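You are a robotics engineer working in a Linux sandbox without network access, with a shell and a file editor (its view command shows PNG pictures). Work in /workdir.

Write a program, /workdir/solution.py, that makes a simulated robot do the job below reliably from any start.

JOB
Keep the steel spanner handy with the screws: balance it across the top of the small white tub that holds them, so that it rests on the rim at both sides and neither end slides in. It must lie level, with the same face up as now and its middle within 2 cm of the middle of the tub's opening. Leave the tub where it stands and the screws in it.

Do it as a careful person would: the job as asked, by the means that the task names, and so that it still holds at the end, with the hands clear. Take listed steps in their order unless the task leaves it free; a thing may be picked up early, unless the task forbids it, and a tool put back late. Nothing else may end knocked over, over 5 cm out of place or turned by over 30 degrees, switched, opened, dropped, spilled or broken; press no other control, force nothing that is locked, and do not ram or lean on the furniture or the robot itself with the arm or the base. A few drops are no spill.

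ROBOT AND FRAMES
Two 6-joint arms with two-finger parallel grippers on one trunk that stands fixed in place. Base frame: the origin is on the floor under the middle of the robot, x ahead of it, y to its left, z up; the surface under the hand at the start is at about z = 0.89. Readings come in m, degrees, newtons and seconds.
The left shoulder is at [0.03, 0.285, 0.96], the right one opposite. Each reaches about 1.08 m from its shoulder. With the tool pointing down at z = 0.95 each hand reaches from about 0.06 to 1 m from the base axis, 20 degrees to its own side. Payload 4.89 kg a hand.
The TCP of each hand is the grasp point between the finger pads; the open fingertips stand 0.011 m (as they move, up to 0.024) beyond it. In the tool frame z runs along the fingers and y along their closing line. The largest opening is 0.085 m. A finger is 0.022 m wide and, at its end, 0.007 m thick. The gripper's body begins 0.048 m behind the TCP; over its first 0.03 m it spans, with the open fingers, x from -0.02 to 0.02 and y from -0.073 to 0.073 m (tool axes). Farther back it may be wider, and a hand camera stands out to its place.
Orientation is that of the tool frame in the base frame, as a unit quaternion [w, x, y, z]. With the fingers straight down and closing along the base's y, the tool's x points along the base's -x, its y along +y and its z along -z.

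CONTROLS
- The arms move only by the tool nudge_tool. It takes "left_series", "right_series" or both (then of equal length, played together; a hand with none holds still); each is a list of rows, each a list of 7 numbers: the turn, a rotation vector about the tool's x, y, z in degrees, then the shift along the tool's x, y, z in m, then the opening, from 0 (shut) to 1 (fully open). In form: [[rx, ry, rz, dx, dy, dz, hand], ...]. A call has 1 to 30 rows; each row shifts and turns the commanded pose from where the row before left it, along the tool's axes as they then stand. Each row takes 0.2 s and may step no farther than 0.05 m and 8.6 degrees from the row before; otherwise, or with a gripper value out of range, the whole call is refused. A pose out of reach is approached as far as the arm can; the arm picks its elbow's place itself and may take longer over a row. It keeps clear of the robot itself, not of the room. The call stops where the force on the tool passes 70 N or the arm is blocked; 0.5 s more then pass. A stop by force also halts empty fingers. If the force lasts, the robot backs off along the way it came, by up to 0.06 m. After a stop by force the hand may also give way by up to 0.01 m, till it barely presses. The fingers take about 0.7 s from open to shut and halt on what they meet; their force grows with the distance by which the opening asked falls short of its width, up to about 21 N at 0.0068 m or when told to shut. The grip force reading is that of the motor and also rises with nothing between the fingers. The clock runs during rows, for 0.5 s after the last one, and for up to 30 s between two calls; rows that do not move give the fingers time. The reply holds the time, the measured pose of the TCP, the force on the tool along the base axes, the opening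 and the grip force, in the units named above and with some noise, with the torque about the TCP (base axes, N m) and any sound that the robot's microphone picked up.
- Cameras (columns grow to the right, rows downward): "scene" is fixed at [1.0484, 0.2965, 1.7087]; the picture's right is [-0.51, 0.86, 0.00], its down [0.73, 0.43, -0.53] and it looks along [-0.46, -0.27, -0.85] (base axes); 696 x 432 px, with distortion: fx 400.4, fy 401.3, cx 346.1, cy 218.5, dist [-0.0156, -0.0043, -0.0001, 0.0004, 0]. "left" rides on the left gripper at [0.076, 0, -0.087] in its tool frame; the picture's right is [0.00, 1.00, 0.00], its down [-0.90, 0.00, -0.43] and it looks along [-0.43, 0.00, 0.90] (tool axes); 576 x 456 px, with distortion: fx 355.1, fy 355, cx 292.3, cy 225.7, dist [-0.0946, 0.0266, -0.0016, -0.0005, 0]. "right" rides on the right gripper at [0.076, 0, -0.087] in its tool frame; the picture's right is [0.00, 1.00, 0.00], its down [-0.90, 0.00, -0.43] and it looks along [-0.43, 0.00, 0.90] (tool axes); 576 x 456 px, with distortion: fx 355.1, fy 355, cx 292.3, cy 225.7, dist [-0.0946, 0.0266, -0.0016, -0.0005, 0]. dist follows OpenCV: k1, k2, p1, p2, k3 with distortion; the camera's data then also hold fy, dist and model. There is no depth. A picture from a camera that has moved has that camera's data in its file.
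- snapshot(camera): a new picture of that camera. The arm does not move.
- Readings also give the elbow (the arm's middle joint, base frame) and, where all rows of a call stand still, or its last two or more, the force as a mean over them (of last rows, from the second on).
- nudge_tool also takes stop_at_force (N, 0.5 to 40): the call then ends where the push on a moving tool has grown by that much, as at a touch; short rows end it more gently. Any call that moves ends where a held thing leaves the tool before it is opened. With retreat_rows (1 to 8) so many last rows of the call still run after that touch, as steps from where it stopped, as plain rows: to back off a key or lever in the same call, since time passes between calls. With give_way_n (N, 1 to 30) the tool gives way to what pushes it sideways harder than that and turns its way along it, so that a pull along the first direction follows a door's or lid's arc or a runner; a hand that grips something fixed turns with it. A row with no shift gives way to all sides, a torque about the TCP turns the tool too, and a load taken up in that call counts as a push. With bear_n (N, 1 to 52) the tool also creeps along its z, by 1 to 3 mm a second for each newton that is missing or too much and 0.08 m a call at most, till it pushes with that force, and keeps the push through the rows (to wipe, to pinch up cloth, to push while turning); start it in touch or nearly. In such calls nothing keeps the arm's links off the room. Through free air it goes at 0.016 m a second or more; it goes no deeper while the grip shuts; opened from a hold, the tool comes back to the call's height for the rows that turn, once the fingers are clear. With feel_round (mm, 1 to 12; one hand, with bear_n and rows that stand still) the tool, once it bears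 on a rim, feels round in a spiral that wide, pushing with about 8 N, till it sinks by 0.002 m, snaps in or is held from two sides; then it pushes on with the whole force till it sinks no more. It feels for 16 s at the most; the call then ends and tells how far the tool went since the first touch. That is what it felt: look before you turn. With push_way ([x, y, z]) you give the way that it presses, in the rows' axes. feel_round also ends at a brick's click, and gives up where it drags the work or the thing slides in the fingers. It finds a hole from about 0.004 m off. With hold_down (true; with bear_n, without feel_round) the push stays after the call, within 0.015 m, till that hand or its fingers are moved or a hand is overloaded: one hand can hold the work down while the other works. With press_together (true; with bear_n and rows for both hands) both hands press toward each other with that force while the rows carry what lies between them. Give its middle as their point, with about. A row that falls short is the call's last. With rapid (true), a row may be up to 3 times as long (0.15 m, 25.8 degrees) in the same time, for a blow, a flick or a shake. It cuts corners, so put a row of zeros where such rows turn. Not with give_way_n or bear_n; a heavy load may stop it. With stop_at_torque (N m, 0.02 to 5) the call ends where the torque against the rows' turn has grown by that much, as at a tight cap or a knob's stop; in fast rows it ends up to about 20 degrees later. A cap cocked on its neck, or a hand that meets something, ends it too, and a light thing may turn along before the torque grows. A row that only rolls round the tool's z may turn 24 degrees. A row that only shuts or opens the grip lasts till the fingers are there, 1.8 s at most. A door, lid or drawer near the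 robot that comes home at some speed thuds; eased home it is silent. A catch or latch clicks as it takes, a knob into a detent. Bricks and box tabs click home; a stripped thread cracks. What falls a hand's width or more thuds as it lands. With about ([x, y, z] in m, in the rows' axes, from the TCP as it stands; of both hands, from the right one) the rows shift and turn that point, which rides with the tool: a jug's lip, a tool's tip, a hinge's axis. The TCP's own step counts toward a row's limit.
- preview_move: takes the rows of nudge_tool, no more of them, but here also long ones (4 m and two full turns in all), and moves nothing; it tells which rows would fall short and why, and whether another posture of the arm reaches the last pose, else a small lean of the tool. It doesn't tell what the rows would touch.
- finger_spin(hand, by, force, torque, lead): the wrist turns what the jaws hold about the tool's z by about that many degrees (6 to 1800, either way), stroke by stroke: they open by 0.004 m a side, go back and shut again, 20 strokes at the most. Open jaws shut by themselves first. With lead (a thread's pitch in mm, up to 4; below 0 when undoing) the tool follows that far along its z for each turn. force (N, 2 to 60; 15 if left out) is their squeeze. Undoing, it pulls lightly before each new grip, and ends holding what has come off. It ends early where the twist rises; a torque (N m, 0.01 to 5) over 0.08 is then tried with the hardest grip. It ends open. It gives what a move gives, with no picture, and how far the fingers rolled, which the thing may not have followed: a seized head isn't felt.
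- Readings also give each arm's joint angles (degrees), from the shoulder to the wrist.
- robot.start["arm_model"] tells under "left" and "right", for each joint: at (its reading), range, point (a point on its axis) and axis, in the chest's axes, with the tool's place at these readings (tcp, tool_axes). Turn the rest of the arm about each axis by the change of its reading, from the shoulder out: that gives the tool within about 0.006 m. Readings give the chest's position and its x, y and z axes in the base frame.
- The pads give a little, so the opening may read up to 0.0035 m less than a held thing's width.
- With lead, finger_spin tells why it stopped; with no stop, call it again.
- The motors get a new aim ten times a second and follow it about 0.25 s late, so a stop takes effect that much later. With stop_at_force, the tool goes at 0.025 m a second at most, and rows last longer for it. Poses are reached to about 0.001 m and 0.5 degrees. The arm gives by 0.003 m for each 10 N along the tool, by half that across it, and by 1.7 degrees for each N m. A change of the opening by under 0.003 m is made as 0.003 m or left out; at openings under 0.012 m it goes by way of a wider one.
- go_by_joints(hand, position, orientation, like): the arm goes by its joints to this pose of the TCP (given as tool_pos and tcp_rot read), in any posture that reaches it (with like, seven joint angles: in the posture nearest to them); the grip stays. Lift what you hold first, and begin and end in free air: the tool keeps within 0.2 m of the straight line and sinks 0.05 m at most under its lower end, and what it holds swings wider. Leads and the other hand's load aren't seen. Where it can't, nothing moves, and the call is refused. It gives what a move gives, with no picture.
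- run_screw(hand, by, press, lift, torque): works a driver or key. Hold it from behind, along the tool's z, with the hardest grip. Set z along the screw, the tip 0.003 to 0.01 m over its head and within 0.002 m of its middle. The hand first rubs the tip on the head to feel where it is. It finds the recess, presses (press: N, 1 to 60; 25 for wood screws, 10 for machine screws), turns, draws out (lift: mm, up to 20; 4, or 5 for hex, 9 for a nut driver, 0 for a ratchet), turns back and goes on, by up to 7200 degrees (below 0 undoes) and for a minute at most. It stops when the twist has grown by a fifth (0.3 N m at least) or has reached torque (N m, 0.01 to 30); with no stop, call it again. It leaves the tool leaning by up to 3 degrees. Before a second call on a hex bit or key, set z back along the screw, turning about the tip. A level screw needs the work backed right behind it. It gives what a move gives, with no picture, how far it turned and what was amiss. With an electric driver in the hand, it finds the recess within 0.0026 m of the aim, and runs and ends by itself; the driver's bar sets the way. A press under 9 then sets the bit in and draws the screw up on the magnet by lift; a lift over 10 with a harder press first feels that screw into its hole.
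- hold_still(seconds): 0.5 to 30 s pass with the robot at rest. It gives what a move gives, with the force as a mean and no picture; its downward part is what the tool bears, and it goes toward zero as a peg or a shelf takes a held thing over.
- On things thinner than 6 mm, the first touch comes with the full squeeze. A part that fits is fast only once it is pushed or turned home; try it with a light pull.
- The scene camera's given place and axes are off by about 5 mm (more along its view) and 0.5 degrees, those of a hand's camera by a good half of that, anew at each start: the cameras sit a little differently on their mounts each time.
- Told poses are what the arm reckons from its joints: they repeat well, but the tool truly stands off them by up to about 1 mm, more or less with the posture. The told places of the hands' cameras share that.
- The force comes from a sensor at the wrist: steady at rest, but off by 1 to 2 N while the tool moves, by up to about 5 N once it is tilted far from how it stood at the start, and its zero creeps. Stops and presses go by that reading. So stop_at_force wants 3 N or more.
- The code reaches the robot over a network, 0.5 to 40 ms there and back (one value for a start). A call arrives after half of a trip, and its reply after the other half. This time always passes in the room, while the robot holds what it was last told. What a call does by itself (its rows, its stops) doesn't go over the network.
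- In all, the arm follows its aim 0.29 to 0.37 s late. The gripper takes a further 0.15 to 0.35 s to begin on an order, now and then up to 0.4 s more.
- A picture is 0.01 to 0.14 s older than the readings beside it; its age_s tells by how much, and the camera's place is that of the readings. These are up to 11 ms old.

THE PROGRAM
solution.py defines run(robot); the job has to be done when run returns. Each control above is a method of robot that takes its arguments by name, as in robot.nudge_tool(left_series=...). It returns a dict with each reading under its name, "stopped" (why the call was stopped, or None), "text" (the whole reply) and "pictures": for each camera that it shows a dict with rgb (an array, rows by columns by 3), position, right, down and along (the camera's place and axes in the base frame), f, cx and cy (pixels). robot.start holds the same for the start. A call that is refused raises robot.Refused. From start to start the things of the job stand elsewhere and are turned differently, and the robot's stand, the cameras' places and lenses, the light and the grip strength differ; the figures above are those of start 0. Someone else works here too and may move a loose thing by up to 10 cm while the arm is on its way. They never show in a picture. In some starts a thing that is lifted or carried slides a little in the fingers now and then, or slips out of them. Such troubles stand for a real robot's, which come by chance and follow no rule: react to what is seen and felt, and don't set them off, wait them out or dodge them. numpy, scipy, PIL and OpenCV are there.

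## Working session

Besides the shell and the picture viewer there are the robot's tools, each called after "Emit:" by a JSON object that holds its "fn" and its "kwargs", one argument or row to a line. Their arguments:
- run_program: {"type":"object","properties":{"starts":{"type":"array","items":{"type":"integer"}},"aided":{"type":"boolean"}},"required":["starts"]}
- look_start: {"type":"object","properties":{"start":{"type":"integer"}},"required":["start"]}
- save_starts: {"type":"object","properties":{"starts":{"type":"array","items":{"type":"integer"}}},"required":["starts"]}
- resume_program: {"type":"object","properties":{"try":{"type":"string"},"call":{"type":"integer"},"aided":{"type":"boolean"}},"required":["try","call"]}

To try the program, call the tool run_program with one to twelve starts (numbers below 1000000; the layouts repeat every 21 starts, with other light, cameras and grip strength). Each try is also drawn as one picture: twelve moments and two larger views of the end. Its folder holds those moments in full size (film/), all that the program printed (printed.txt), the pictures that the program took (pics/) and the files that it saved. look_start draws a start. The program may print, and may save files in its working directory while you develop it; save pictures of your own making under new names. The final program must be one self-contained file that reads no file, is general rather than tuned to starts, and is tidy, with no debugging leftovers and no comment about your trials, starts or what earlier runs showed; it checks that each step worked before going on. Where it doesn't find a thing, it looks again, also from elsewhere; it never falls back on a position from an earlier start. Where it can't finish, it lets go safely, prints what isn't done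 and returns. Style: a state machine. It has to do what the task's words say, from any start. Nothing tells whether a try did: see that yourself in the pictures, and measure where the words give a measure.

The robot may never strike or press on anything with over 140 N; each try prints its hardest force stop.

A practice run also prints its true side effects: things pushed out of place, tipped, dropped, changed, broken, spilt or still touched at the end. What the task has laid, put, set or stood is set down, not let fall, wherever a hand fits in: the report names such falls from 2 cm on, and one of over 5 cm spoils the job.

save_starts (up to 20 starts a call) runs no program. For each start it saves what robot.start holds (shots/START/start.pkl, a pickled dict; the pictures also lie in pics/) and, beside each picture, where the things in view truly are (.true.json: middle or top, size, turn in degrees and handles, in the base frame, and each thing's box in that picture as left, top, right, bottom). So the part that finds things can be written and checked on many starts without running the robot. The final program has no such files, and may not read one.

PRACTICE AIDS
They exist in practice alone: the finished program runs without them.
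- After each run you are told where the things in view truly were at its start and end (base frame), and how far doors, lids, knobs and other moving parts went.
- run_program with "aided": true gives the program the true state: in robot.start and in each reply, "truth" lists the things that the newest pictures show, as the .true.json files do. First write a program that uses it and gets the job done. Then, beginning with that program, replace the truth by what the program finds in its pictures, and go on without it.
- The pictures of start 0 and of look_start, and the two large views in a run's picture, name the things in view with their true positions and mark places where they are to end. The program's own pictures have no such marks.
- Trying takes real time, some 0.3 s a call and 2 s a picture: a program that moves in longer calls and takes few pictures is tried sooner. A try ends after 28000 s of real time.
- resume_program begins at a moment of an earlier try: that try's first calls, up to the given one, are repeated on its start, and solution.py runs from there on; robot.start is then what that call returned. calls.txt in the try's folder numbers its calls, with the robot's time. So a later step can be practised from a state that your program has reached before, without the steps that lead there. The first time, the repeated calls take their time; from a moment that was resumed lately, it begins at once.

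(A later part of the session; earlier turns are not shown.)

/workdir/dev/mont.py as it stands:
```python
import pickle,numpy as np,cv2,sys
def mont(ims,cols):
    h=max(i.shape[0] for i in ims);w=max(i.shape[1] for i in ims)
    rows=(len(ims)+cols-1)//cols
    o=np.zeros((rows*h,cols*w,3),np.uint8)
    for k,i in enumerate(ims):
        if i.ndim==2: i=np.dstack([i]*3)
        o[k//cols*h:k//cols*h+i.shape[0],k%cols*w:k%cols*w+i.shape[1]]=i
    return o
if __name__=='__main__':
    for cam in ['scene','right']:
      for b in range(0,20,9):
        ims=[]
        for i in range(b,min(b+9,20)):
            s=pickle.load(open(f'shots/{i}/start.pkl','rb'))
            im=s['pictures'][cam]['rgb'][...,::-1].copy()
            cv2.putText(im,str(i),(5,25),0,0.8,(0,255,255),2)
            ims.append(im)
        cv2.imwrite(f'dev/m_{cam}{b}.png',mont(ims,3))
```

```bash
cd /workdir; ls; ls runs dev; cat dev/p1_head.py dev/p2_vision.py
```

```text
dev
pics
runs
shots
solution.py
start0
dev:
build.sh
clean.py
geo.py
log.sh
m_right0.png
m_right18.png
m_right9.png
m_scene0.png
m_scene18.png
m_scene9.png
mont.py
p1_head.py
p2_vision.py
p3_arm.py
p4_job.py
p9_dev.py
r.png
rect0.py
rp.png
runpics.py
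t_mask.py
t_plan.py
t_scene.py

runs:
003_start2
004_start0
004_start12
004_start19
004_start6
005_start12
005_start14
005_start19
005_start27
005_start30
005_start4
005_start7
005_start8
"""Balance the spanner across the rim of the screw tub.

Both things are found by fitting their outlines to the edges in the pictures: roughly with the
scene camera, exactly with a hand's camera. A state machine (class Job) picks the spanner up by
its shaft, lays it across the narrow way of the tub, and checks the result before it leaves.
"""
import itertools
from dataclasses import dataclass, replace

import cv2
import numpy as np
from scipy.spatial.transform import Rotation

UP = np.array([0.0, 0.0, 1.0])

# The things, in m. A spanner's pose is that of the middle of its shaft, x toward the open end.
# A tub's pose is that of the middle of its opening, x along its length.
DESK_Z = 0.89
TUB_HALF = np.array([0.065, 0.050])
TUB_HEIGHT = 0.045
TUB_WALL = 0.003
SPANNER_HALF = 0.087
SHAFT_WIDTH = 0.0135
SHAFT_OVER_DESK = 0.004
SHAFT_OVER_RIM = 0.002

# Least share of an outline that a picture has to show.
TUB_SCORE = 0.48
SPANNER_SCORE = 0.6
SURE_SCORE = 0.7

# The hand, in m and N.
FULL_OPENING = 0.085
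FINGER_HALF_WIDTH = 0.011
FINGER_ROOM = 0.009
TOUCH_FORCE = 3.0
CARRY_OVER_RIM = 0.014
LOOK_HEIGHT = 0.085

# A lay is accepted within these, in m and degrees.
MIDDLE_TOLERANCE = 0.013
LEVEL_TOLERANCE = 3.5

# Awkwardness of a one-handed plan from which passing the spanner over by the desk is better.
RELAY_COST = 4.5


# ---------------------------------------------------------------------------------------------
# Geometry
# ---------------------------------------------------------------------------------------------

def turn(yaw=0.0, pitch=0.0, roll=0.0):
    """Rotation matrix from angles in degrees."""
    return Rotation.from_euler("ZYX", [yaw, pitch, roll], degrees=True).as_matrix()


@dataclass(frozen=True)
class Pose:
    pos: np.ndarray
    rot: np.ndarray

    def __matmul__(self, other):
        return Pose(self.pos + self.rot @ other.pos, self.rot @ other.rot)

    def inverse(self):
        return Pose(-self.rot.T @ self.pos, self.rot.T)

    def apply(self, points):
        return np.asarray(points) @ self.rot.T + self.pos

    def shifted(self, shift):
        return Pose(self.pos + shift, self.rot)

    def at_height(self, z):
        return Pose(np.array([self.pos[0], self.pos[1], z]), self.rot)

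    def toward(self, other, share):
        swing = Rotation.from_matrix(self.rot.T @ other.rot).as_rotvec()
        return Pose(self.pos + share * (other.pos - self.pos),
                    self.rot @ Rotation.from_rotvec(share * swing).as_matrix())

    def gap(self, other):
        """Distance to the other pose as seen from above."""
        return float(np.linalg.norm((other.pos - self.pos)[:2]))

    def angle(self, other):
        return float(np.degrees(Rotation.from_matrix(self.rot.T @ other.rot).magnitude()))

    @property
    def yaw(self):
        return float(np.degrees(np.arctan2(self.rot[1, 0], self.rot[0, 0])))

    @property
    def pitch(self):
        return float(np.degrees(-np.arcsin(np.clip(self.rot[2, 0], -1, 1))))


def level(x, y, z):
    return Pose(np.array([x, y, z], float), np.eye(3))


def fingertip_reach(width):
    """How far the fingertips stand beyond the TCP at this opening."""
    return float(np.interp(width, [0.0135, 0.034, 0.06, FULL_OPENING], [0.024, 0.0232, 0.019, 0.011]))


# ---------------------------------------------------------------------------------------------
# Outlines
# ---------------------------------------------------------------------------------------------

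class Outline:
    """Points along a thing's edges, in parts that all have to show in a picture.

    lines: (part, corners in m). With signed, the picture gets paler to each line's right.
    """

    def __init__(self, lines, spacing, signed):
        points, tangents, parts = [], [], []
        for part, corners in lines:
            corners = np.asarray(corners, float)
            for a, b in zip(corners[:-1], corners[1:]):
                length = np.linalg.norm(b - a)
                count = max(1, round(length / spacing))
                points += [a + (b - a) * (i + 0.5) / count for i in range(count)]
                tangents += [(b - a) / length] * count
                parts += [part] * count
        self.points, self.tangents = np.array(points), np.array(tangents)
        self.parts = np.array(parts)
        self.members = (self.parts[:, None] == np.unique(self.parts)).astype(np.float32)
        self.signed = signed


def spanner_outline(face):
    """face is 1 where the open jaw points to the left of the shaft, -1 where to the right."""
    circle = np.radians(np.arange(0, 361, 20))
    ring = [(-77.5 + 10 * np.cos(a), 10 * np.sin(a), 3.5) for a in circle[3:-3]]
    bore = [(-77.5 + 7 * np.cos(a), 7 * np.sin(a), 4.5) for a in circle]
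    shaft = [(-66, 7.0), (-55, 6.6), (20, 6.6), (40, 7.1), (50, 8.0), (59, 9.3)]
    short_jaw = [(59.7, 9.3), (62.2, 12.9), (66.7, 15.7), (72.8, 16.8), (77.8, 16), (82, 13.2)]
    mouth = [(82, 11.6), (68.6, 8.1), (67.1, 0.1), (72.4, -5.8), (86.1, -1.8)]
    long_jaw = [(86.6, -4.3), (83.9, -8.8), (78.9, -12.1), (73.3, -13.3), (67.8, -12.4),
                (62.8, -9.7)]
    lines = [(0, ring), (0, bore),
             (1, [(x, y, 0) for x, y in shaft]), (2, [(x, -y, 0) for x, y in shaft]),
             (3, [(x, y, 1) for x, y in short_jaw]), (3, [(x, y, 1) for x, y in long_jaw]),
             (4, [(x, y, 2) for x, y in mouth])]
    return Outline([(part, np.array(line) * [1e-3, 1e-3 * face, 1e-3]) for part, line in lines],
                   spacing=0.0035, signed=False)


def rim_outline():
    corners = np.array([(1, 1), (-1, 1), (-1, -1), (1, -1), (1, 1)])
    inner = np.c_[corners * (TUB_HALF - TUB_WALL), np.zeros(5)]
    outer = np.c_[corners * TUB_HALF, np.zeros(5)]
    lines = [(i, inner[i:i + 2]) for i in range(4)] + [(i, outer[i:i + 2][::-1]) for i in range(4)]
    return Outline(lines, spacing=0.007, signed=True)


SPANNER = {face: spanner_outline(face) for face in (1, -1)}
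RIM = rim_outline()


# ---------------------------------------------------------------------------------------------
# Pictures
# ---------------------------------------------------------------------------------------------

def sample(image, pixels):
    """Bilinear look-up at pixels of any shape (..., 2); zero outside the image."""
    flat = pixels.reshape(-1, 2).astype(np.float32)
    grid = np.pad(flat, ((0, -len(flat) % 1024), (0, 0))).reshape(-1, 1024, 2)
    values = cv2.remap(image, grid, None, cv2.INTER_LINEAR)
    channels = image.shape[2:]
    return values.reshape(-1, *channels)[:len(flat)].reshape(*pixels.shape[:-1], *channels)


def gradients(image):
    return (cv2.Scharr(image, cv2.CV_32F, 1, 0, scale=1 / 32),
            cv2.Scharr(image, cv2.CV_32F, 0, 1, scale=1 / 32))


def edge_evidence(gx, gy, nx, ny, signed, faint):
    """Strength of the change along the normal n, and from 0 to 1 how clear an edge that is.

    Signed edges are judged by the blue channel, where white stands out best from wood.
    """
    across, along = gx * nx + gy * ny, gy * nx - gx * ny
    if signed:
        across, along = np.maximum(across[..., 2], 0) ** 2, along[..., 2] ** 2
    else:
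        across, along = (across ** 2).mean(-1), (along ** 2).mean(-1)
    return np.sqrt(across), across / (across + 6 * along + faint ** 2)


class View:
    """One picture with its camera. For a hand's camera, give the tool's pose and the opening."""

    FAINT = 0.035

    def __init__(self, picture, tool=None, width=None):
        self.eye = np.array(picture["position"], float)
        self.axes = np.array([picture["right"], picture["down"], picture["along"]], float)
        self.focal = np.array([picture["f"], picture.get("fy", picture["f"])])
        self.centre = np.array([picture["cx"], picture["cy"]])
        self.lens = np.array(picture.get("dist", np.zeros(5)), float)
        rgb = cv2.GaussianBlur(np.asarray(picture["rgb"], np.float32), (0, 0), 0.7)
        self.image = np.log(rgb + np.float32(0.2 * rgb.mean() + 1))
        self.gx, self.gy = gradients(self.image)
        self.clear = np.zeros(rgb.shape[:2], np.float32)
        self.clear[2:-2, 2:-2] = 1
        if tool is not None:
            self.hide_fingers(tool, width)

    def hide_fingers(self, tool, width):
        tip, inner = fingertip_reach(width), width / 2
        boxes = [((-0.011, 0.011), (inner, inner + 0.013), (tip - 0.05, tip)),
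                 ((-0.02, 0.02), (inner + 0.002, inner + 0.04), (-0.06, tip - 0.046))]
        for box, side in itertools.product(boxes, (1, -1)):
            corners = np.array(list(itertools.product(*box))) * [1, side, 1]
            pixels, _ = self.project(tool.apply(corners))
            cv2.fillConvexPoly(self.clear, cv2.convexHull(pixels.round().astype(np.int32)), 0)

    def project(self, points):
        """Pixels of the points, and whether each is in front of the camera."""
        local = (points - self.eye) @ self.axes.T
        depth = np.maximum(local[..., 2], 0.01)
        x, y = np.clip(local[..., 0] / depth, -2, 2), np.clip(local[..., 1] / depth, -2, 2)
        k1, k2, p1, p2, k3 = self.lens
        r = np.minimum(x * x + y * y, 1.6)
        gain = 1 + r * (k1 + r * (k2 + r * k3))
        bent = np.stack([x * gain + 2 * p1 * x * y + p2 * (r + 2 * x * x),
                         y * gain + 2 * p2 * x * y + p1 * (r + 2 * y * y)], -1)
        return bent * self.focal + self.centre, local[..., 2] > 0.01

    def locate(self, points):
        """Pixels of the points, and whether the picture shows each."""
        pixels, ahead = self.project(points)
        return pixels, ahead & (sample(self.clear, pixels) > 0.99)

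    def pixel_size(self, point):
        return max(float((point - self.eye) @ self.axes[2]), 0.03) / self.focal[0]

    def trace(self, points, tangents):
        """Pixels of outline points, the normals there in the picture, and which are seen."""
        pixels, seen = self.locate(points)
        way = self.project(points + 1e-3 * tangents)[0] - pixels
        way /= np.linalg.norm(way, axis=-1, keepdims=True) + 1e-9
        return pixels, np.stack([-way[..., 1], way[..., 0]], -1), seen

    def edges(self, pixels, normals, offsets, signed):
        """edge_evidence at each of the offsets (in pixels) along each normal."""
        normals = normals[..., None, :].astype(np.float32)
        spots = pixels[..., None, :] + offsets[:, None] * normals
        return edge_evidence(sample(self.gx, spots), sample(self.gy, spots),
                             normals[..., :1], normals[..., 1:], signed, self.FAINT)

    def laid_out(self, points, cell):
        """The picture at a grid of points that lie cell apart, and which of them are seen."""
        pixels, seen = self.locate(points)
        blur = 0.4 * cell / self.pixel_size(points[seen].mean(0)) if seen.any() else 0
        image = cv2.GaussianBlur(self.image, (0, 0), blur) if blur > 0.6 else self.image
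        return sample(image, pixels), seen

    def bare_desk(self, points, tub):
        """Whether each point shows the colour of the desk around the tub, and whether it is seen."""
        nearby = [tub.pos + turn(yaw) @ [radius, 0, -TUB_HEIGHT]
                  for yaw in range(0, 360, 10) for radius in (0.11, 0.13, 0.15)]
        known_pixels, known = self.locate(np.array(nearby))
        pixels, seen = self.locate(points)
        if known.sum() < 20:
            return np.zeros_like(seen), np.zeros_like(seen)
        wood = np.median(sample(self.image, known_pixels[known]), axis=0)
        unlike = sample(self.image, pixels) - wood
        shade = unlike.mean(-1)
        tint = np.linalg.norm(unlike - shade[..., None], axis=-1)
        alike = (tint < 0.03 + 0.36 * np.linalg.norm(wood - wood.mean())) & (abs(shade) < 0.6)
        return alike & seen, seen


# ---------------------------------------------------------------------------------------------
# Finding things
# ---------------------------------------------------------------------------------------------

@dataclass(frozen=True)
class Sighting:
    pose: Pose
    score: float
    face: int = 1


def sweep(view, outline, plane, half, yaws, count):
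    """The likeliest sightings of an outline that lies in the plane, within half of its origin."""
    cell, ways = 0.002, 24
    pad = int(np.linalg.norm(outline.points, axis=1).max() / cell) + 2
    xs, ys = (cell * np.arange(-round(h / cell) - pad, round(h / cell) + pad + 1) for h in half)
    grid = plane.apply(np.stack(np.meshgrid(xs, ys, [0], indexing="ij"), -1)[:, :, 0])
    image, seen = view.laid_out(grid, cell)
    seen = cv2.erode(seen.astype(np.uint8), np.ones((3, 3))) > 0
    gy, gx = gradients(image)
    layers = []
    for way in np.arange(ways) * 2 * np.pi / ways:
        _, clear = edge_evidence(gx, gy, np.float32(np.cos(way)), np.float32(np.sin(way)),
                                 outline.signed, 1.5 * View.FAINT)
        clear = np.where(seen, clear, np.float32(0.2))
        layers.append((127 * (clear + cv2.dilate(clear, np.ones((3, 3))))).astype(np.uint16))
    grid = grid[pad:-pad, pad:-pad]
    rows, columns = grid.shape[:2]
    sizes = 254.0 * outline.members.sum(0)
    best, best_yaw = np.zeros((2, rows, columns), np.float32)
    for yaw in yaws:
        rot = turn(yaw)
        cells = np.round((outline.points @ rot.T)[:, :2] / cell).astype(int) + pad
        tangents = outline.tangents @ rot.T
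        normals = np.round(np.arctan2(-tangents[:, 0], tangents[:, 1]) * ways / (2 * np.pi))
        sums = np.zeros((len(sizes), rows, columns), np.uint16)
        for i, j, way, part in np.c_[cells, normals.astype(int), outline.parts].tolist():
            sums[part] += layers[way][i:i + rows, j:j + columns]
        score = sums.prod(0, dtype=np.float32)
        best_yaw[score > best] = yaw
        best = np.maximum(best, score)
    best = (best / sizes.prod()) ** (1 / len(sizes))
    peaks = np.argwhere(best >= cv2.dilate(best, np.ones((5, 5))))
    peaks = peaks[np.argsort(-best[tuple(peaks.T)])[:count]]
    return [Sighting(Pose(grid[i, j], plane.rot @ turn(best_yaw[i, j])), float(best[i, j]))
            for i, j in peaks]


def outline_score(view, outline, pose):
    """From 0 to 1, how well the picture shows every part of the outline at this pose."""
    pixels, normals, seen = view.trace(pose.apply(outline.points), outline.tangents @ pose.rot.T)
    reach = max(0.0005 / view.pixel_size(pose.pos), 0.5)
    clear = view.edges(pixels, normals, np.linspace(-reach, reach, 3), outline.signed)[1].max(-1)
    weights = np.where(seen, 1.0, 0.15)
    parts = (np.where(seen, clear, 0.3) * weights) @ outline.members / (weights @ outline.members)
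    return float(np.exp(np.log(parts + 1e-3).mean()) * min(seen.mean() / 0.45, 1))


def fit_outline(views, outline, guess, height_play=0.005, pitch_play=1.0, roll_play=0.5):
    """Pull the outline onto the nearest edges. The plays tell how far the guess may be off."""
    plays = np.array([0.02, 0.02, height_play, *np.radians([roll_play, pitch_play, 10])])

    def posed(change):
        return Pose(guess.pos + change[:3], guess.rot @ Rotation.from_rotvec(change[3:]).as_matrix())

    change = np.zeros(6)
    for slack in (0.004, 0.003, 0.002, 0.0015, 0.001, 0.001):
        pose = posed(change)
        trials = np.array([posed(change + 1e-4 * axis).apply(outline.points) for axis in np.eye(6)])
        slopes, misses = [np.diag(1 / plays)], [-change / plays]
        for view in views:
            pixels, normals, seen = view.trace(pose.apply(outline.points),
                                               outline.tangents @ pose.rot.T)
            reach = max(slack / view.pixel_size(pose.pos), 1.2)
            offsets = np.linspace(-1.5 * reach, 1.5 * reach, 41)
            strength, clear = view.edges(pixels, normals, offsets, outline.signed)
            crest = np.zeros(strength.shape, bool)
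            crest[:, 1:-1] = strength[:, 1:-1] >= np.maximum(strength[:, :-2], strength[:, 2:])
            merit = crest * clear * np.sqrt(strength) * np.exp(-0.5 * (offsets / reach) ** 2)
            pick = merit.argmax(1)
            miss = offsets[pick]
            trust = seen * (crest * clear)[np.arange(len(pick)), pick]
            weight = np.sqrt(trust / (1 + (2 * miss / reach) ** 2)) / 2
            slope = ((view.project(trials)[0] - pixels) * normals).sum(-1).T / 1e-4
            slopes.append(slope * weight[:, None])
            misses.append(miss * weight)
        change = change + np.linalg.lstsq(np.vstack(slopes), np.hstack(misses), rcond=None)[0]
    return posed(change)


def fitted(view, outline, guesses, face=1, **plays):
    poses = [fit_outline([view], outline, guess.pose, **plays) for guess in guesses]
    return [Sighting(pose, outline_score(view, outline, pose), face) for pose in poses]


def best_of(sightings, count):
    return sorted(sightings, key=lambda sighting: -sighting.score)[:count]


def convincing(sightings, least):
    best = best_of(sightings, 1)
    return best[0] if best and best[0].score >= least else None


def search_area(near, z):
    """Plane and half size of the search: around a known pose, or all that the arms can reach."""
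    if near is None:
        return level(0.75, 0.0, z), (0.35, 0.5)
    return level(*near.pos[:2], z), (0.14, 0.14)


def find_tub(view, near=None):
    guesses = sweep(view, RIM, *search_area(near, DESK_Z + TUB_HEIGHT), range(0, 180, 3), 8)
    return convincing(fitted(view, RIM, guesses, pitch_play=0.3, roll_play=0.3), TUB_SCORE)


def spanners_on_desk(view, tub, near, face):
    """Sightings on the desk; those without bare desk beside them count for less."""
    beside = [(x, y, -SHAFT_OVER_DESK) for x in np.linspace(-0.08, 0.08, 11) for y in (-0.025, 0.025)]
    area = search_area(near, DESK_Z + SHAFT_OVER_DESK)
    guesses = sweep(view, SPANNER[face], *area, range(0, 360, 3), 4 if near else 12)
    for sighting in fitted(view, SPANNER[face], guesses, face):
        if tub is not None:
            bare, seen = view.bare_desk(sighting.pose.apply(beside), tub)
            share = (bare.sum() + 1) / (seen.sum() + 1)
            sighting = replace(sighting, score=sighting.score * min(0.5 + share, 1))
        yield sighting


def spanners_on_rim(view, tub, face):
    plane = tub.shifted(SHAFT_OVER_RIM * UP)
    guesses = sweep(view, SPANNER[face], plane, TUB_HALF, range(0, 360, 3), 3)
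    return fitted(view, SPANNER[face], guesses, face)


def spanners_leaning(view, tub, face):
    """Sightings that rest on one side of the rim, with an end down in the tub or on the desk."""
    yaws = [yaw for yaw in range(0, 360, 3) if abs(yaw % 180 - 90) >= 30]
    guesses = []
    for side, sign, slope in itertools.product(range(4), (1, -1), (13, 16, 19, 22, 25, 29, 34, 40)):
        edge = Pose(turn(90 * side) @ [TUB_HALF[side % 2] - TUB_WALL / 2, 0, SHAFT_OVER_RIM],
                    turn(90 * side, sign * slope))
        plane = tub @ edge @ level(sign * 0.04, 0, 0)
        guesses += sweep(view, SPANNER[face], plane, (0.046, 0.09), yaws, 1)
    return fitted(view, SPANNER[face], best_of(guesses, 12), face, pitch_play=4, roll_play=4)


def find_spanner(view, tub, near=None):
    sightings = []
    for face in SPANNER:
        sightings += spanners_on_desk(view, tub, near, face)
    if tub is not None and (near is None or near.gap(tub) < 0.25):
        for face in SPANNER:
            sightings += spanners_on_rim(view, tub, face)
        if not convincing(sightings, SURE_SCORE):
            for face in SPANNER:
                sightings += spanners_leaning(view, tub, face)
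    return convincing(sightings, SPANNER_SCORE)


def find_spanner_at(view, expected, face):
    """The spanner where it is expected, give or take a slide along it or a dip of one end."""
    guesses = []
    for pitch in range(-24, 25, 3):
        plane = Pose(expected.pos, expected.rot @ turn(pitch=pitch))
        guesses += sweep(view, SPANNER[face], plane, (0.04, 0.008), (-3, 0, 3), 1)
    guesses = [Sighting(expected, 1.0), *best_of(guesses, 5)]
    return convincing(fitted(view, SPANNER[face], guesses, face, height_play=0.003, pitch_play=4),
                      SPANNER_SCORE)
```

```bash
cd /workdir; cat dev/p3_arm.py
```

```text
# ---------------------------------------------------------------------------------------------
# Arms
# ---------------------------------------------------------------------------------------------

class Interrupted(Exception):
    """A move through free air did not get there."""


def pointing_down(yaw):
    return turn(yaw, 0, 180)


class Arm:
    def __init__(self, robot, hand, readings):
        self.robot, self.hand, self.readings = robot, hand, readings
        self.side = 1 if hand == "left" else -1
        self.aim = self.pose
        self.opening = FULL_OPENING
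        self.rest = Pose(np.array([0.42, 0.42 * self.side, 1.15]), pointing_down(180))

        model = robot.start["arm_model"][hand]
        point, hinge = np.array(model["point"]), np.array(model["axis"][1])
        tcp, tool_z = np.array(model["tcp"]), self.pose.rot[:, 2]
        self.shoulder = point[0] + robot.start["chest position"]
        self.hand_length = (tcp - point[5]) @ tool_z
        wrist = tcp - self.hand_length * tool_z
        self.wrist_aside = (wrist - point[0]) @ hinge
        links = np.diff([point[1], point[3], point[4], wrist], axis=0)
        upper_arm, forearm, self.wrist_link = np.linalg.norm(np.cross(links, hinge), axis=1)
        self.stretch = upper_arm + forearm

    @property
    def pose(self):
        w, x, y, z = self.readings[f"{self.hand}_tcp_rot"]
        return Pose(np.array(self.readings[f"{self.hand}_tool_pos"], float),
                    Rotation.from_quat([x, y, z, w]).as_matrix())

    @property
    def width(self):
        return self.readings[f"{self.hand}_grip_width"]

    @property
    def holding(self):
        return self.opening == 0 and 0.002 < self.width < 0.035

    def posture(self, pose):
        """For a tool pose: the stretch to spare (m), the arm's heading and the wrist's twist."""
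        wrist = pose.pos - self.hand_length * pose.rot[:, 2] - self.shoulder
        aside = np.clip(self.wrist_aside / np.hypot(wrist[0], wrist[1]), -1, 1)
        heading = np.arctan2(wrist[1], wrist[0]) - np.arcsin(aside)
        hinge = np.array([-np.sin(heading), np.cos(heading), 0])
        hinge_x, hinge_y, _ = hinge @ pose.rot
        twist = np.arctan2(hinge_x, hinge_y)
        outward = pose.rot @ [-np.cos(twist), np.sin(twist), 0]
        span = np.linalg.norm(wrist - self.wrist_link * outward - self.wrist_aside * hinge)
        return self.stretch - span, np.degrees(heading), -np.degrees(twist)

    def reaches(self, pose, spare=0.005):
        stretch, _, twist = self.posture(pose)
        return stretch >= spare and abs(twist) <= 165

    def leaned_into_reach(self, pose, pivot):
        """The pose, swung about the pivot toward the shoulder as far as it takes to reach it."""
        hinge = np.cross(pose.pos - self.shoulder, UP)
        for lean in np.radians(np.arange(0, 41, 2)):
            swing = Rotation.from_rotvec(lean * hinge / np.linalg.norm(hinge)).as_matrix()
            leaned = Pose(pivot + swing @ (pose.pos - pivot), swing @ pose.rot)
            if self.posture(leaned)[0] >= 0.005:
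                break
        return leaned

    def play(self, rows, **options):
        """Run rows of turn and shift; tells why they were stopped, if they were."""
        rows = [[*map(float, row), self.opening / FULL_OPENING] for row in rows]
        stopped = None
        while rows and not stopped:
            reply = self.robot.nudge_tool(**{f"{self.hand}_series": rows[:30]}, **options)
            self.readings.update(reply)
            rows, stopped = rows[30:], reply["stopped"]
        return stopped

    def follow(self, targets, step, **options):
        """Go through the poses in straight lines, by step (m) a row; tells what stopped it."""
        rows, last = [], self.aim
        for target in targets:
            start = last
            count = int(max(np.linalg.norm(target.pos - start.pos) / step,
                            start.angle(target) / min(8, 500 * step))) + 1
            for i in range(count):
                pose = start.toward(target, (i + 1) / count)
                row = last.inverse() @ pose
                rows.append([*Rotation.from_matrix(row.rot).as_rotvec(degrees=True), *row.pos])
                last = pose
        stopped = self.play(rows, **options)
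        if not stopped and (np.linalg.norm(self.pose.pos - last.pos) > 0.006
                            or self.pose.angle(last) > 3):
            stopped = "the hand fell short"
        self.aim = self.pose if stopped else last
        return stopped

    def move(self, *targets, step=0.02):
        stopped = self.follow(targets, step)
        if stopped:
            raise Interrupted(stopped)

    def travel(self, target, step=0.035):
        """Like move, but the hand turns the way that keeps the wrist off its stops."""
        _, headings, twists = np.array([self.posture(self.aim), self.posture(target)]).T
        by = []
        if abs(np.diff(headings + twists)[0]) > 150:
            halfway = turn(np.diff(headings + twists)[0] / 2) @ self.aim.rot
            by = [Pose((self.aim.pos + target.pos) / 2, halfway)]
        self.move(*by, target, step=step)

    def feel(self, target, step=0.001, force=TOUCH_FORCE):
        """Creep toward the pose; tells whether something was touched on the way."""
        return bool(self.follow([target], step, stop_at_force=force))

    def set_opening(self, width):
        self.opening = width
        self.play([[0] * 6] * 3)

    def rise(self, z):
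        """Straight up until the TCP is at least at z, leaning where the reach ends."""
        if self.aim.pos[2] < z - 0.002:
            above = self.aim.at_height(z)
            self.move(self.leaned_into_reach(above, above.apply([0, 0, fingertip_reach(self.width)])))

    def park(self):
        if np.linalg.norm(self.aim.pos - self.rest.pos) > 0.02:
            self.rise(DESK_Z + TUB_HEIGHT + 0.07)
            self.travel(self.rest)

    def look(self):
        """A picture from the hand's camera, once the arm and the fingers have come to rest."""
        self.play([[0] * 6] * 2)
        picture = self.robot.snapshot(camera=self.hand)["pictures"][self.hand]
        return View(picture, self.pose, self.width)


# ---------------------------------------------------------------------------------------------
# Planning
# ---------------------------------------------------------------------------------------------

@dataclass(frozen=True)
class Grip:
    """How the hand takes the spanner: across it, by its edges."""

    facing: int     # 0 with the hand's camera over the open end, 180 over the ring
    lean: float     # of the hand along the spanner, in degrees
    shift: float    # from the spanner's middle toward its open end

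    @property
    def width(self):
        return 0.02 if self.shift < -0.06 else 0.03 if self.shift > 0.06 else SHAFT_WIDTH

    @property
    def opening(self):
        return self.width + 2 * FINGER_ROOM

    @property
    def cost(self):
        return 0.4 * bool(self.facing) + (self.lean / 10) ** 2 + abs(self.shift) / 0.012

    def tool(self, spanner):
        """The tool's pose; its fingertips reach farther past a shaft that is clear of the desk."""
        flat = on_desk(spanner)
        rot = turn(spanner.yaw, self.lean + (0 if flat else spanner.pitch)) @ pointing_down(self.facing)
        corner = FINGER_HALF_WIDTH * abs(np.sin(np.radians(self.lean)))
        tips = spanner.apply([self.shift, 0, 0])
        tips[2] = DESK_Z + corner if flat else tips[2] - 0.007
        return Pose(tips - fingertip_reach(self.width) * rot[:, 2], rot)


GRIP_SHIFTS = (0, 0.01, -0.01, 0.02, -0.02, 0.035, -0.035, 0.05, -0.05, 0.073, -0.0775)
GRIP_LEANS = (0, 4, -4, 8, -8, 12, -12, 16, -16, 21, -21, 26, -26)
FARTHEST_LAYING_SHIFT = 0.028

# Poses of the spanner across the tub, in the tub's axes, from the plainest to the most awkward.
LAYS = sorted((((skew / 9) ** 2 + (roll / 9) ** 2 + (shift / 0.005) ** 2,
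                Pose(np.array([shift, 0, SHAFT_OVER_RIM]), turn(yaw + skew, 0, roll)))
               for yaw in (90, -90) for skew in (0, 8, -8, 16, -16) for shift in (0, 0.005, -0.005)
               for roll in range(-27, 28, 3)), key=lambda lay: lay[0])


def on_desk(spanner):
    return spanner.pos[2] < DESK_Z + 0.02 and abs(spanner.pitch) < 7


def well_laid(spanner, tub):
    """Whether it lies level on the rim, in the middle, with both ends well beyond the rim."""
    local = tub.inverse() @ spanner
    ends = local.apply([(SPANNER_HALF, 0, 0), (-SPANNER_HALF, 0, 0)])[:, :2]
    return bool(np.linalg.norm(local.pos[:2]) < MIDDLE_TOLERANCE
                and abs(local.pos[2] - SHAFT_OVER_RIM) < 0.008
                and abs(spanner.pitch) < LEVEL_TOLERANCE
                and (abs(ends) - TUB_HALF).max(1).min() > 0.02)


def beyond_rim(points, tub):
    """How far outside the tub's walls each point lies from above (inside: below 0), and its
    height over the rim."""
    local = tub.inverse().apply(points)
    return (abs(local[..., :2]) - TUB_HALF).max(-1), local[..., 2]


def fingers_clear(tool, opening, tub):
    tip = fingertip_reach(opening)
    hull = [(x, side * (opening / 2 + share * thickness), tip - up)
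            for up, thickness in ((0, 0.007), (0.012, 0.013), (0.028, 0.015), (0.044, 0.022))
            for x in np.linspace(-FINGER_HALF_WIDTH, FINGER_HALF_WIDTH, 4)
            for share in (0, 0.35, 0.7, 1) for side in (1, -1)]
    outside, height = beyond_rim(tool.apply(hull), tub)
    return not np.any((abs(outside + TUB_WALL / 2) < 0.006) & (height < 0.003))


def twist_cost(arm, tool):
    """A far twisted wrist puts the hand's camera out toward whatever stands behind the work."""
    return (max(abs(arm.posture(tool)[2]) - 110, 0) / 40) ** 2


def possible_picks(arms, spanner, tub):
    """(cost, arm, grip) for each way to take the spanner, as near its middle as the tub allows."""
    picks = []
    for facing, lean in itertools.product((0, 180), GRIP_LEANS):
        grips = (Grip(facing, lean, shift) for shift in GRIP_SHIFTS)
        grip = next((g for g in grips if fingers_clear(g.tool(spanner), g.opening, tub)), None)
        if grip is None or abs(grip.tool(spanner).pitch) > 32:
            continue
        tool = grip.tool(spanner)
        lifted = tool.shifted(clearing_lift(spanner, tub) * UP)
        picks += [(grip.cost + twist_cost(arm, tool), arm, grip)
                  for arm in arms if arm.reaches(lifted, 0.007)]
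    return sorted(picks, key=lambda pick: pick[0])


def clearing_lift(spanner, tub):
    """How far the spanner has to rise for its lower end to pass over the rim."""
    lower_end = spanner.pos[2] - SPANNER_HALF * abs(spanner.rot[2, 0])
    return tub.pos[2] + CARRY_OVER_RIM - lower_end


def plan_lay(arm, tool, spanner, tub, spare=0.005, limit=np.inf):
    """(cost, tool pose) of the best way to lay the spanner, held as now, across the tub."""
    grasp, twist = spanner.inverse() @ tool, arm.posture(tool)[2]
    tub = Pose(tub.pos, turn(tub.yaw))
    best = None
    for cost, lay in LAYS:
        if cost >= limit:
            break
        target = tub @ lay @ grasp
        if arm.reaches(target.shifted(CARRY_OVER_RIM * UP), spare):
            cost += twist_cost(arm, target) + ((arm.posture(target)[2] - twist) / 120) ** 2
            if cost < limit:
                limit, best = cost, (cost, target)
    return best


def plan_pick(picks, spanner, tub):
    """(cost, arm, grip) of the best among the picks that can also lay the spanner."""
    best, limit = None, np.inf
    for cost, arm, grip in picks:
        if cost < limit and abs(grip.shift) < FARTHEST_LAYING_SHIFT:
            gripped = Pose(spanner.pos, turn(spanner.yaw, spanner.pitch))
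            lay = plan_lay(arm, grip.tool(spanner), gripped, tub, 0.012, limit - cost)
            if lay:
                limit = cost + lay[0]
                best = limit, arm, grip
    return best


def free_places(overview, left_by, near, tub):
    """Poses for the spanner on bare desk and well clear of the tub, the nearest first.

    left_by is where the spanner itself lay when the overview was taken.
    """
    footprint = np.array([(x, y, -SHAFT_OVER_DESK) for x in np.linspace(-0.1, 0.1, 21)
                          for y in np.linspace(-0.035, 0.035, 7)])
    steps = np.arange(-0.3, 0.31, 0.02)
    ways = sorted(itertools.product(steps, steps, (0, 30, -30, 60, -60, 90)),
                  key=lambda way: np.hypot(way[0], way[1]) + abs(way[2]) / 600)
    for dx, dy, swing in ways:
        place = Pose(near.pos + [dx, dy, 0], turn(near.yaw + swing)).at_height(DESK_Z + SHAFT_OVER_DESK)
        points = place.apply(footprint)
        if beyond_rim(points, tub)[0].min() > 0.02:
            vacated = (abs(left_by.inverse().apply(points)[:, :2]) < [0.1, 0.025]).all(1)
            if (overview(points) | vacated).mean() > 0.97:
                yield place
```

```bash
cd /workdir; cat dev/p4_job.py dev/p9_dev.py dev/build.sh dev/log.sh dev/runpics.py
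```

```text
# ---------------------------------------------------------------------------------------------
# The job
# ---------------------------------------------------------------------------------------------

class Job:
    """Each state is a method that does one step, checks it, and returns the next state."""

    MOST_VISITS = {"survey": 6, "plan": 24, "grasp": 9, "align": 24, "set_aside": 6, "regroup": 9}

    def __init__(self, robot):
        self.robot = robot
        readings = dict(robot.start)
        self.arms = [Arm(robot, hand, readings) for hand in ("left", "right")]
        self.tub = self.spanner = None      # their poses as last seen
        self.face = None                    # the spanner's face that is up now
        self.wanted_face = None             # and the one that was up at first
        self.desk = self.desk_spanner = None
        self.grip = None
        self.hold = None                    # the held spanner's pose in the tool's axes
        self.relay = False                  # whether this pick only moves it on the desk
        self.lay = None                     # the tool's pose with the spanner on the rim
        self.thorough = False
        self.trouble = "the spanner is not on the tub"

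    def run(self):
        visits = dict.fromkeys(self.MOST_VISITS, 0)
        state = self.survey
        while state:
            name = state.__name__
            if name in visits:
                visits[name] += 1
                if visits[name] > self.MOST_VISITS[name]:
                    state = self.fail(f"the step '{name}' kept failing")
            try:
                state = state()
            except (Interrupted, self.robot.Refused) as reason:
                print(f"{name}: {reason}")
                state = self.regroup

    def fail(self, trouble):
        self.trouble = trouble
        return self.give_up

    # Looking

    def scene_view(self):
        return View(self.robot.snapshot(camera="scene")["pictures"]["scene"])

    def overviews(self):
        """Views of the desk: by the scene camera, again with the arms away, then by the hands."""
        yield self.scene_view()
        self.park_all()
        yield self.scene_view()
        for arm in self.arms:
            arm.opening = FULL_OPENING
            for x, y in ((0.62, 0.15), (0.76, 0.15), (0.7, 0.02)):
                arm.travel(Pose(np.array([x, y * arm.side, 1.15]), pointing_down(180)))
                yield arm.look()
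            arm.park()

    def park_all(self):
        for arm in sorted(self.arms, key=lambda other: other is not self.arm):
            arm.park()

    def look_down_on(self, tool, spanner, height=LOOK_HEIGHT):
        """Bring the open hand over the tool pose and look; tells whether the spanner was seen."""
        arm = self.arm
        above = (tool @ level(0.012, 0, -height)).shifted(np.zeros(3))
        arm.rise(DESK_Z + TUB_HEIGHT + 0.05)
        arm.opening = FULL_OPENING
        arm.travel(arm.leaned_into_reach(above, spanner.pos))
        view = arm.look()
        self.tub_seen = self.see_tub(view)
        sighting = find_spanner(view, self.tub, spanner)
        if sighting:
            self.spanner, self.face = sighting.pose, sighting.face
            self.wanted_face = self.wanted_face or self.face
        return sighting is not None

    def see_tub(self, view):
        sighting = find_tub(view, self.tub)
        if sighting:
            self.tub = sighting.pose
        return sighting is not None

    def see_held(self, view):
        sighting = find_spanner_at(view, self.arm.pose @ self.hold, self.face)
        if sighting:
            self.spanner = sighting.pose
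            self.hold = self.arm.pose.inverse() @ sighting.pose
        return sighting is not None

    # States

    def survey(self):
        """Find the tub and the spanner anywhere on the desk."""
        tubs, spanners = [], []
        for view in self.overviews():
            tub = find_tub(view)
            tubs += [tub] if tub else []
            known_tub = best_of(tubs, 1)[0].pose if tubs else None
            spanner = find_spanner(view, tub.pose if tub else known_tub)
            spanners += [spanner] if spanner else []
            if tub and spanner and self.desk is None:
                self.desk = lambda points, view=view, tub=tub: view.bare_desk(points, tub.pose)[0]
                self.desk_spanner = spanner.pose
            if tubs and spanners and not self.thorough:
                break
        self.thorough = True
        if not (tubs and spanners):
            print(f"survey: the {'spanner' if tubs else 'tub'} is not to be seen")
            return self.survey
        self.tub, self.spanner = best_of(tubs, 1)[0].pose, best_of(spanners, 1)[0].pose
        return self.plan

    def plan(self):
        """Choose the hand and the grip; where no hand does it well alone, pass the spanner over."""
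        picks = possible_picks(self.arms, self.spanner, self.tub)
        if not picks:
            return self.fail("no hand can take the spanner where it lies")
        direct = plan_pick(picks, self.spanner, self.tub)
        handy = any(arm is self.laying_arm() and grip.lean == 0 and grip.shift == 0
                    for _, arm, grip in picks)
        if direct is None and handy:
            return self.fail("the tub is out of reach")
        self.relay = direct is None or (direct[0] > RELAY_COST and not handy and on_desk(self.spanner))
        _, arm, self.grip = picks[0] if self.relay else direct
        for other in self.arms:
            if other is not arm:
                other.park()
        self.arm = arm
        return self.approach

    def laying_arm(self):
        return min(self.arms, key=lambda arm: np.linalg.norm(self.tub.pos - arm.shoulder))

    def approach(self):
        """Go over the spanner and see exactly where it lies now."""
        spanner, tub = self.spanner, self.tub
        if not self.look_down_on(self.grip.tool(spanner), spanner):
            return self.search
        tool = self.grip.tool(self.spanner)
        if (spanner.gap(self.spanner) > 0.025 or spanner.angle(self.spanner) > 10
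                or tub.gap(self.tub) > 0.025 or not fingers_clear(tool, self.grip.opening, self.tub)
                or not self.arm.reaches(tool.shifted(clearing_lift(self.spanner, self.tub) * UP))):
            return self.plan
        return self.descend

    def search(self):
        """The spanner is not where it was: look from higher up, else over the whole desk."""
        upright = Pose(self.spanner.pos, pointing_down(self.arm.aim.yaw))
        return self.judge if self.look_down_on(upright, self.spanner, 0.2) else self.survey

    def descend(self):
        """Bring the half open fingers just over the shaft, and check that it is between them."""
        arm = self.arm
        ready = self.grip.tool(self.spanner).shifted(0.016 * UP)
        over = ready.at_height(max(ready.pos[2], DESK_Z + TUB_HEIGHT + 0.04))
        arm.opening = self.grip.opening
        arm.move(arm.leaned_into_reach(over, over.pos))
        arm.set_opening(self.grip.opening)
        if arm.feel(ready, step=0.005, force=2 * TOUCH_FORCE):
            raise Interrupted("the fingers met something on their way down")
        sighting = find_spanner_at(arm.look(), self.spanner, self.face)
        if sighting is None or sighting.pose.gap(self.spanner) > 0.008:
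            return self.inspect
        self.spanner = sighting.pose
        return self.grasp

    def grasp(self):
        """Close on the spanner; on the desk, a touch first tells how low the fingertips may go."""
        arm, tool = self.arm, self.grip.tool(self.spanner)
        arm.move(tool.shifted(0.012 * UP), step=0.004)
        if on_desk(self.spanner):
            if not arm.feel(tool.shifted(-0.008 * UP)) or arm.pose.pos[2] > tool.pos[2] + 0.004:
                raise Interrupted("the fingertips did not meet the desk beside the spanner")
            sinks = fingertip_reach(self.grip.width) - fingertip_reach(arm.width)
            arm.move(tool.at_height(arm.pose.pos[2] + sinks + 0.0006))
        elif arm.feel(tool):
            arm.move(arm.aim.shifted(0.0015 * UP))
        arm.set_opening(0)
        seen = arm.pose.inverse() @ self.spanner
        self.hold = Pose(seen.pos, (tool.inverse() @ Pose(self.spanner.pos, turn(self.spanner.yaw, self.spanner.pitch))).rot)
        if abs(arm.width - self.grip.width) > 0.005 or not self.see_held(arm.look()):
            print("grasp: the spanner is not in the fingers as planned")
            return self.release
        return self.lift

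    def lift(self):
        """Raise the spanner until it would pass over the rim."""
        if self.relay:
            return self.set_aside
        self.arm.move(self.arm.aim.shifted(clearing_lift(self.spanner, self.tub) * UP), step=0.012)
        return self.carry if self.arm.holding else self.release

    def carry(self):
        """Take the spanner to just over its place on the rim."""
        arm = self.arm
        plan = plan_lay(arm, arm.aim, arm.aim @ self.hold, self.tub)
        if plan is None:
            return self.set_aside
        self.lay = plan[1]
        arm.travel(self.lay.shifted((CARRY_OVER_RIM - SHAFT_OVER_RIM) * UP), step=0.02)
        return self.align

    def align(self):
        """See the rim and the held spanner in one picture, and correct until they line up."""
        arm = self.arm
        view = arm.look()
        if not arm.holding:
            return self.release
        if not self.see_tub(view):
            return self.carry if self.see_tub(self.scene_view()) else self.set_aside
        tips = np.array([0, 0, fingertip_reach(arm.width)])
        if not self.see_held(view) or abs(self.hold.inverse().apply(tips)[0]) > FARTHEST_LAYING_SHIFT:
            return self.set_aside
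        plan = plan_lay(arm, arm.pose, self.spanner, self.tub)
        if plan is None or plan[1].gap(arm.pose) > 0.012 or plan[1].angle(arm.pose) > 7:
            return self.carry
        self.lay = plan[1]
        return self.lower

    def lower(self):
        """Let the spanner down until the rim bears it."""
        arm = self.arm
        arm.move(self.lay.shifted(0.007 * UP), step=0.005)
        touched = arm.feel(self.lay.shifted(-0.007 * UP))
        if arm.holding and not (touched and arm.pose.pos[2] < self.lay.pos[2] + 0.005):
            print("lower: the rim was not felt where it was seen")
            arm.move(self.lay.shifted((CARRY_OVER_RIM - SHAFT_OVER_RIM) * UP), step=0.005)
            return self.align
        return self.release

    def set_aside(self):
        """Put the spanner down on free desk, where the hand nearer to the tub can take it anew."""
        arm, taker = self.arm, self.laying_arm()
        spanner = arm.aim @ self.hold
        for place in free_places(self.desk, self.desk_spanner, spanner, self.tub):
            target = place @ self.hold.inverse()
            lift = clearing_lift(place, self.tub) * UP
            takes = (Grip(facing, 0, 0).tool(place).shifted(lift) for facing in (0, 180))
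            if arm.reaches(target.shifted(lift)) and any(taker.reaches(t, 0.02) for t in takes):
                break
        else:
            return self.fail("there is no free place to take the spanner anew")
        arm.move(arm.aim.shifted(max(clearing_lift(spanner, self.tub), 0) * UP), step=0.012)
        arm.travel(target.shifted(lift), step=0.02)
        arm.move(target.shifted(0.012 * UP), step=0.01)
        if not arm.feel(target.shifted(-0.008 * UP)):
            raise Interrupted("the desk was not felt under the spanner")
        return self.release

    def release(self):
        """Open the fingers a little and draw them out."""
        arm = self.arm
        self.spanner = arm.pose @ self.hold
        self.hold = None
        arm.set_opening(self.grip.opening)
        arm.rise(arm.aim.pos[2] + 0.012)
        return self.inspect

    def inspect(self):
        """Look at the spanner from above with the empty hand."""
        tool = Pose(self.spanner.pos + 0.024 * UP, pointing_down(self.arm.aim.yaw))
        return self.judge if self.look_down_on(tool, self.spanner) else self.search

    def judge(self):
        if not (self.tub_seen and well_laid(self.spanner, self.tub)):
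            return self.plan
        if self.face != self.wanted_face:
            return self.fail("the spanner lies across the tub, but with its other face up")
        return self.leave

    def leave(self):
        self.park_all()
        print(f"Done: the spanner lies across the tub, {1000 * self.spanner.gap(self.tub):.0f} mm "
              "from its middle.")

    def regroup(self):
        """After a move that was cut short: go on from what the fingers hold."""
        self.arm.aim = self.arm.pose
        self.arm.set_opening(self.arm.opening)
        if self.hold is not None:
            return self.set_aside if self.arm.holding else self.release
        return self.inspect if self.spanner else self.survey

    def give_up(self):
        """Set down what is held, take the hands away, and say what is not done."""
        arm = self.arm
        try:
            if arm.holding:
                arm.feel(arm.aim.at_height(DESK_Z), step=0.002)
                arm.set_opening(self.grip.opening)
            self.park_all()
        except (Interrupted, self.robot.Refused) as reason:
            print(f"give_up: {reason}")
        print(f"Not done: {self.trouble}.")


def run(robot):
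    Job(robot).run()


# ===== development logging =====
def _f(p): return 'None' if p is None else f"[{p.pos[0]:.4f} {p.pos[1]:.4f} {p.pos[2]:.4f}] y{p.yaw:.1f} p{p.pitch:.1f} r{np.degrees(np.arcsin(p.rot[2,1])):.1f}"
def _wrapfind(n):
    g=globals()[n]
    def w(*a,**k):
        r=g(*a,**k);print('    ',n,'None' if r is None else f'{_f(r.pose)} s={r.score:.2f} face {r.face}');return r
    globals()[n]=w
for _n in ['find_tub','find_spanner','find_spanner_at']: _wrapfind(_n)
class _Spy:
    def __init__(s,r): s.r=r;s.start=r.start;s.Refused=r.Refused;s.n=0
    def __getattr__(s,k):
        f=getattr(s.r,k)
        def w(**a):
            s.n+=1;o=f(**a)
            if k=='snapshot':
                import pickle
                c=a['camera'];p=dict(o['pictures'][c]);p['rgb']=cv2.imencode('.png',p['rgb'])[1].tobytes();j=s.job
                _p=lambda q:None if q is None else (q.pos,q.rot)
                arm=[x for x in j.arms if x.hand==c]
                pickle.dump(dict(pic=p,cam=c,state=s.state,tool=_p(arm[0].pose) if arm else None,width=arm[0].width if arm else None,tub=_p(j.tub),spanner=_p(j.spanner),hold=_p(j.hold),truth={t['name']:t for t in o.get('truth',[])}),open('snap%03d.pkl'%s.n,'wb'))
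                print('    #%d snap'%s.n,a['camera'],[(t['centre'],t['yaw'],t['tilt']) for t in o.get('truth',[]) if t['name'] in('spanner','screw tub')])
            elif k=='nudge_tool':
                h='left' if 'left_series' in a else 'right'
                print('    #%d'%s.n,h[0],len(a[h+'_series']),'t',o['time'],o[h+'_tool_pos'],'F',o[h+'_ft_force'],'w',o[h+'_grip_width'],o[h+'_gripper_force'],'elb',o[h+'_joint angles'][3],'j7',o[h+'_joint angles'][6],(o['stopped'] or '')[:110])
            return o
        return w
def _wrapstate(n):
    g=getattr(Job,n)
    def w(s):
        s.robot.state=n
        print('==',n,s.arm.hand,s.grip if n=='approach' else '',('relay' if s.relay else ''),('hold '+_f(s.hold)) if s.hold else '',('lay '+_f(s.lay)) if n=='lower' else '')
        return g(s)
    w.__name__=n;setattr(Job,n,w)
import inspect as _i
for _n,_g in list(vars(Job).items()):
    if _i.isfunction(_g) and len(_i.signature(_g).parameters)==1 and _n not in('run','scene_view','overviews','park_all','laying_arm'): _wrapstate(_n)
def run(robot):
    spy=_Spy(robot);spy.job=Job(spy);spy.job.run()
#!/bin/sh
cd /workdir; cat dev/p1_head.py dev/p2_vision.py dev/p3_arm.py dev/p4_job.py > dev/clean.py
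cat dev/clean.py "$@" > solution.py
#!/bin/sh
grep -E '^==|snap|find_|stopped|^[a-zA-Z]' /workdir/runs/$1/printed.txt | sed -e 's/the force on the tool changed.*/TOUCH/' -e 's/  */ /g' | cut -c1-230
import sys,glob,cv2,os
sys.path.insert(0,'/workdir/dev')
from mont import mont
d=sys.argv[1]; sel=sys.argv[2].split(',') if len(sys.argv)>2 and sys.argv[2]!='all' else None
sc=float(sys.argv[3]) if len(sys.argv)>3 else 1
ims=[]
for f in sorted(glob.glob(d+'/pics/*.png')):
    b=os.path.basename(f)
    if sel is None and b.startswith('000'): continue
    if sel is not None and str(int(b.split('_')[0])) not in sel: continue
    im=cv2.imread(f);im=cv2.resize(im,None,fx=sc,fy=sc,interpolation=cv2.INTER_AREA);cv2.putText(im,b[:-4],(5,18),0,0.6,(0,255,255),2);ims.append(im)
cv2.imwrite('/workdir/dev/rp.png',mont(ims,int(sys.argv[4]) if len(sys.argv)>4 else 3))
```

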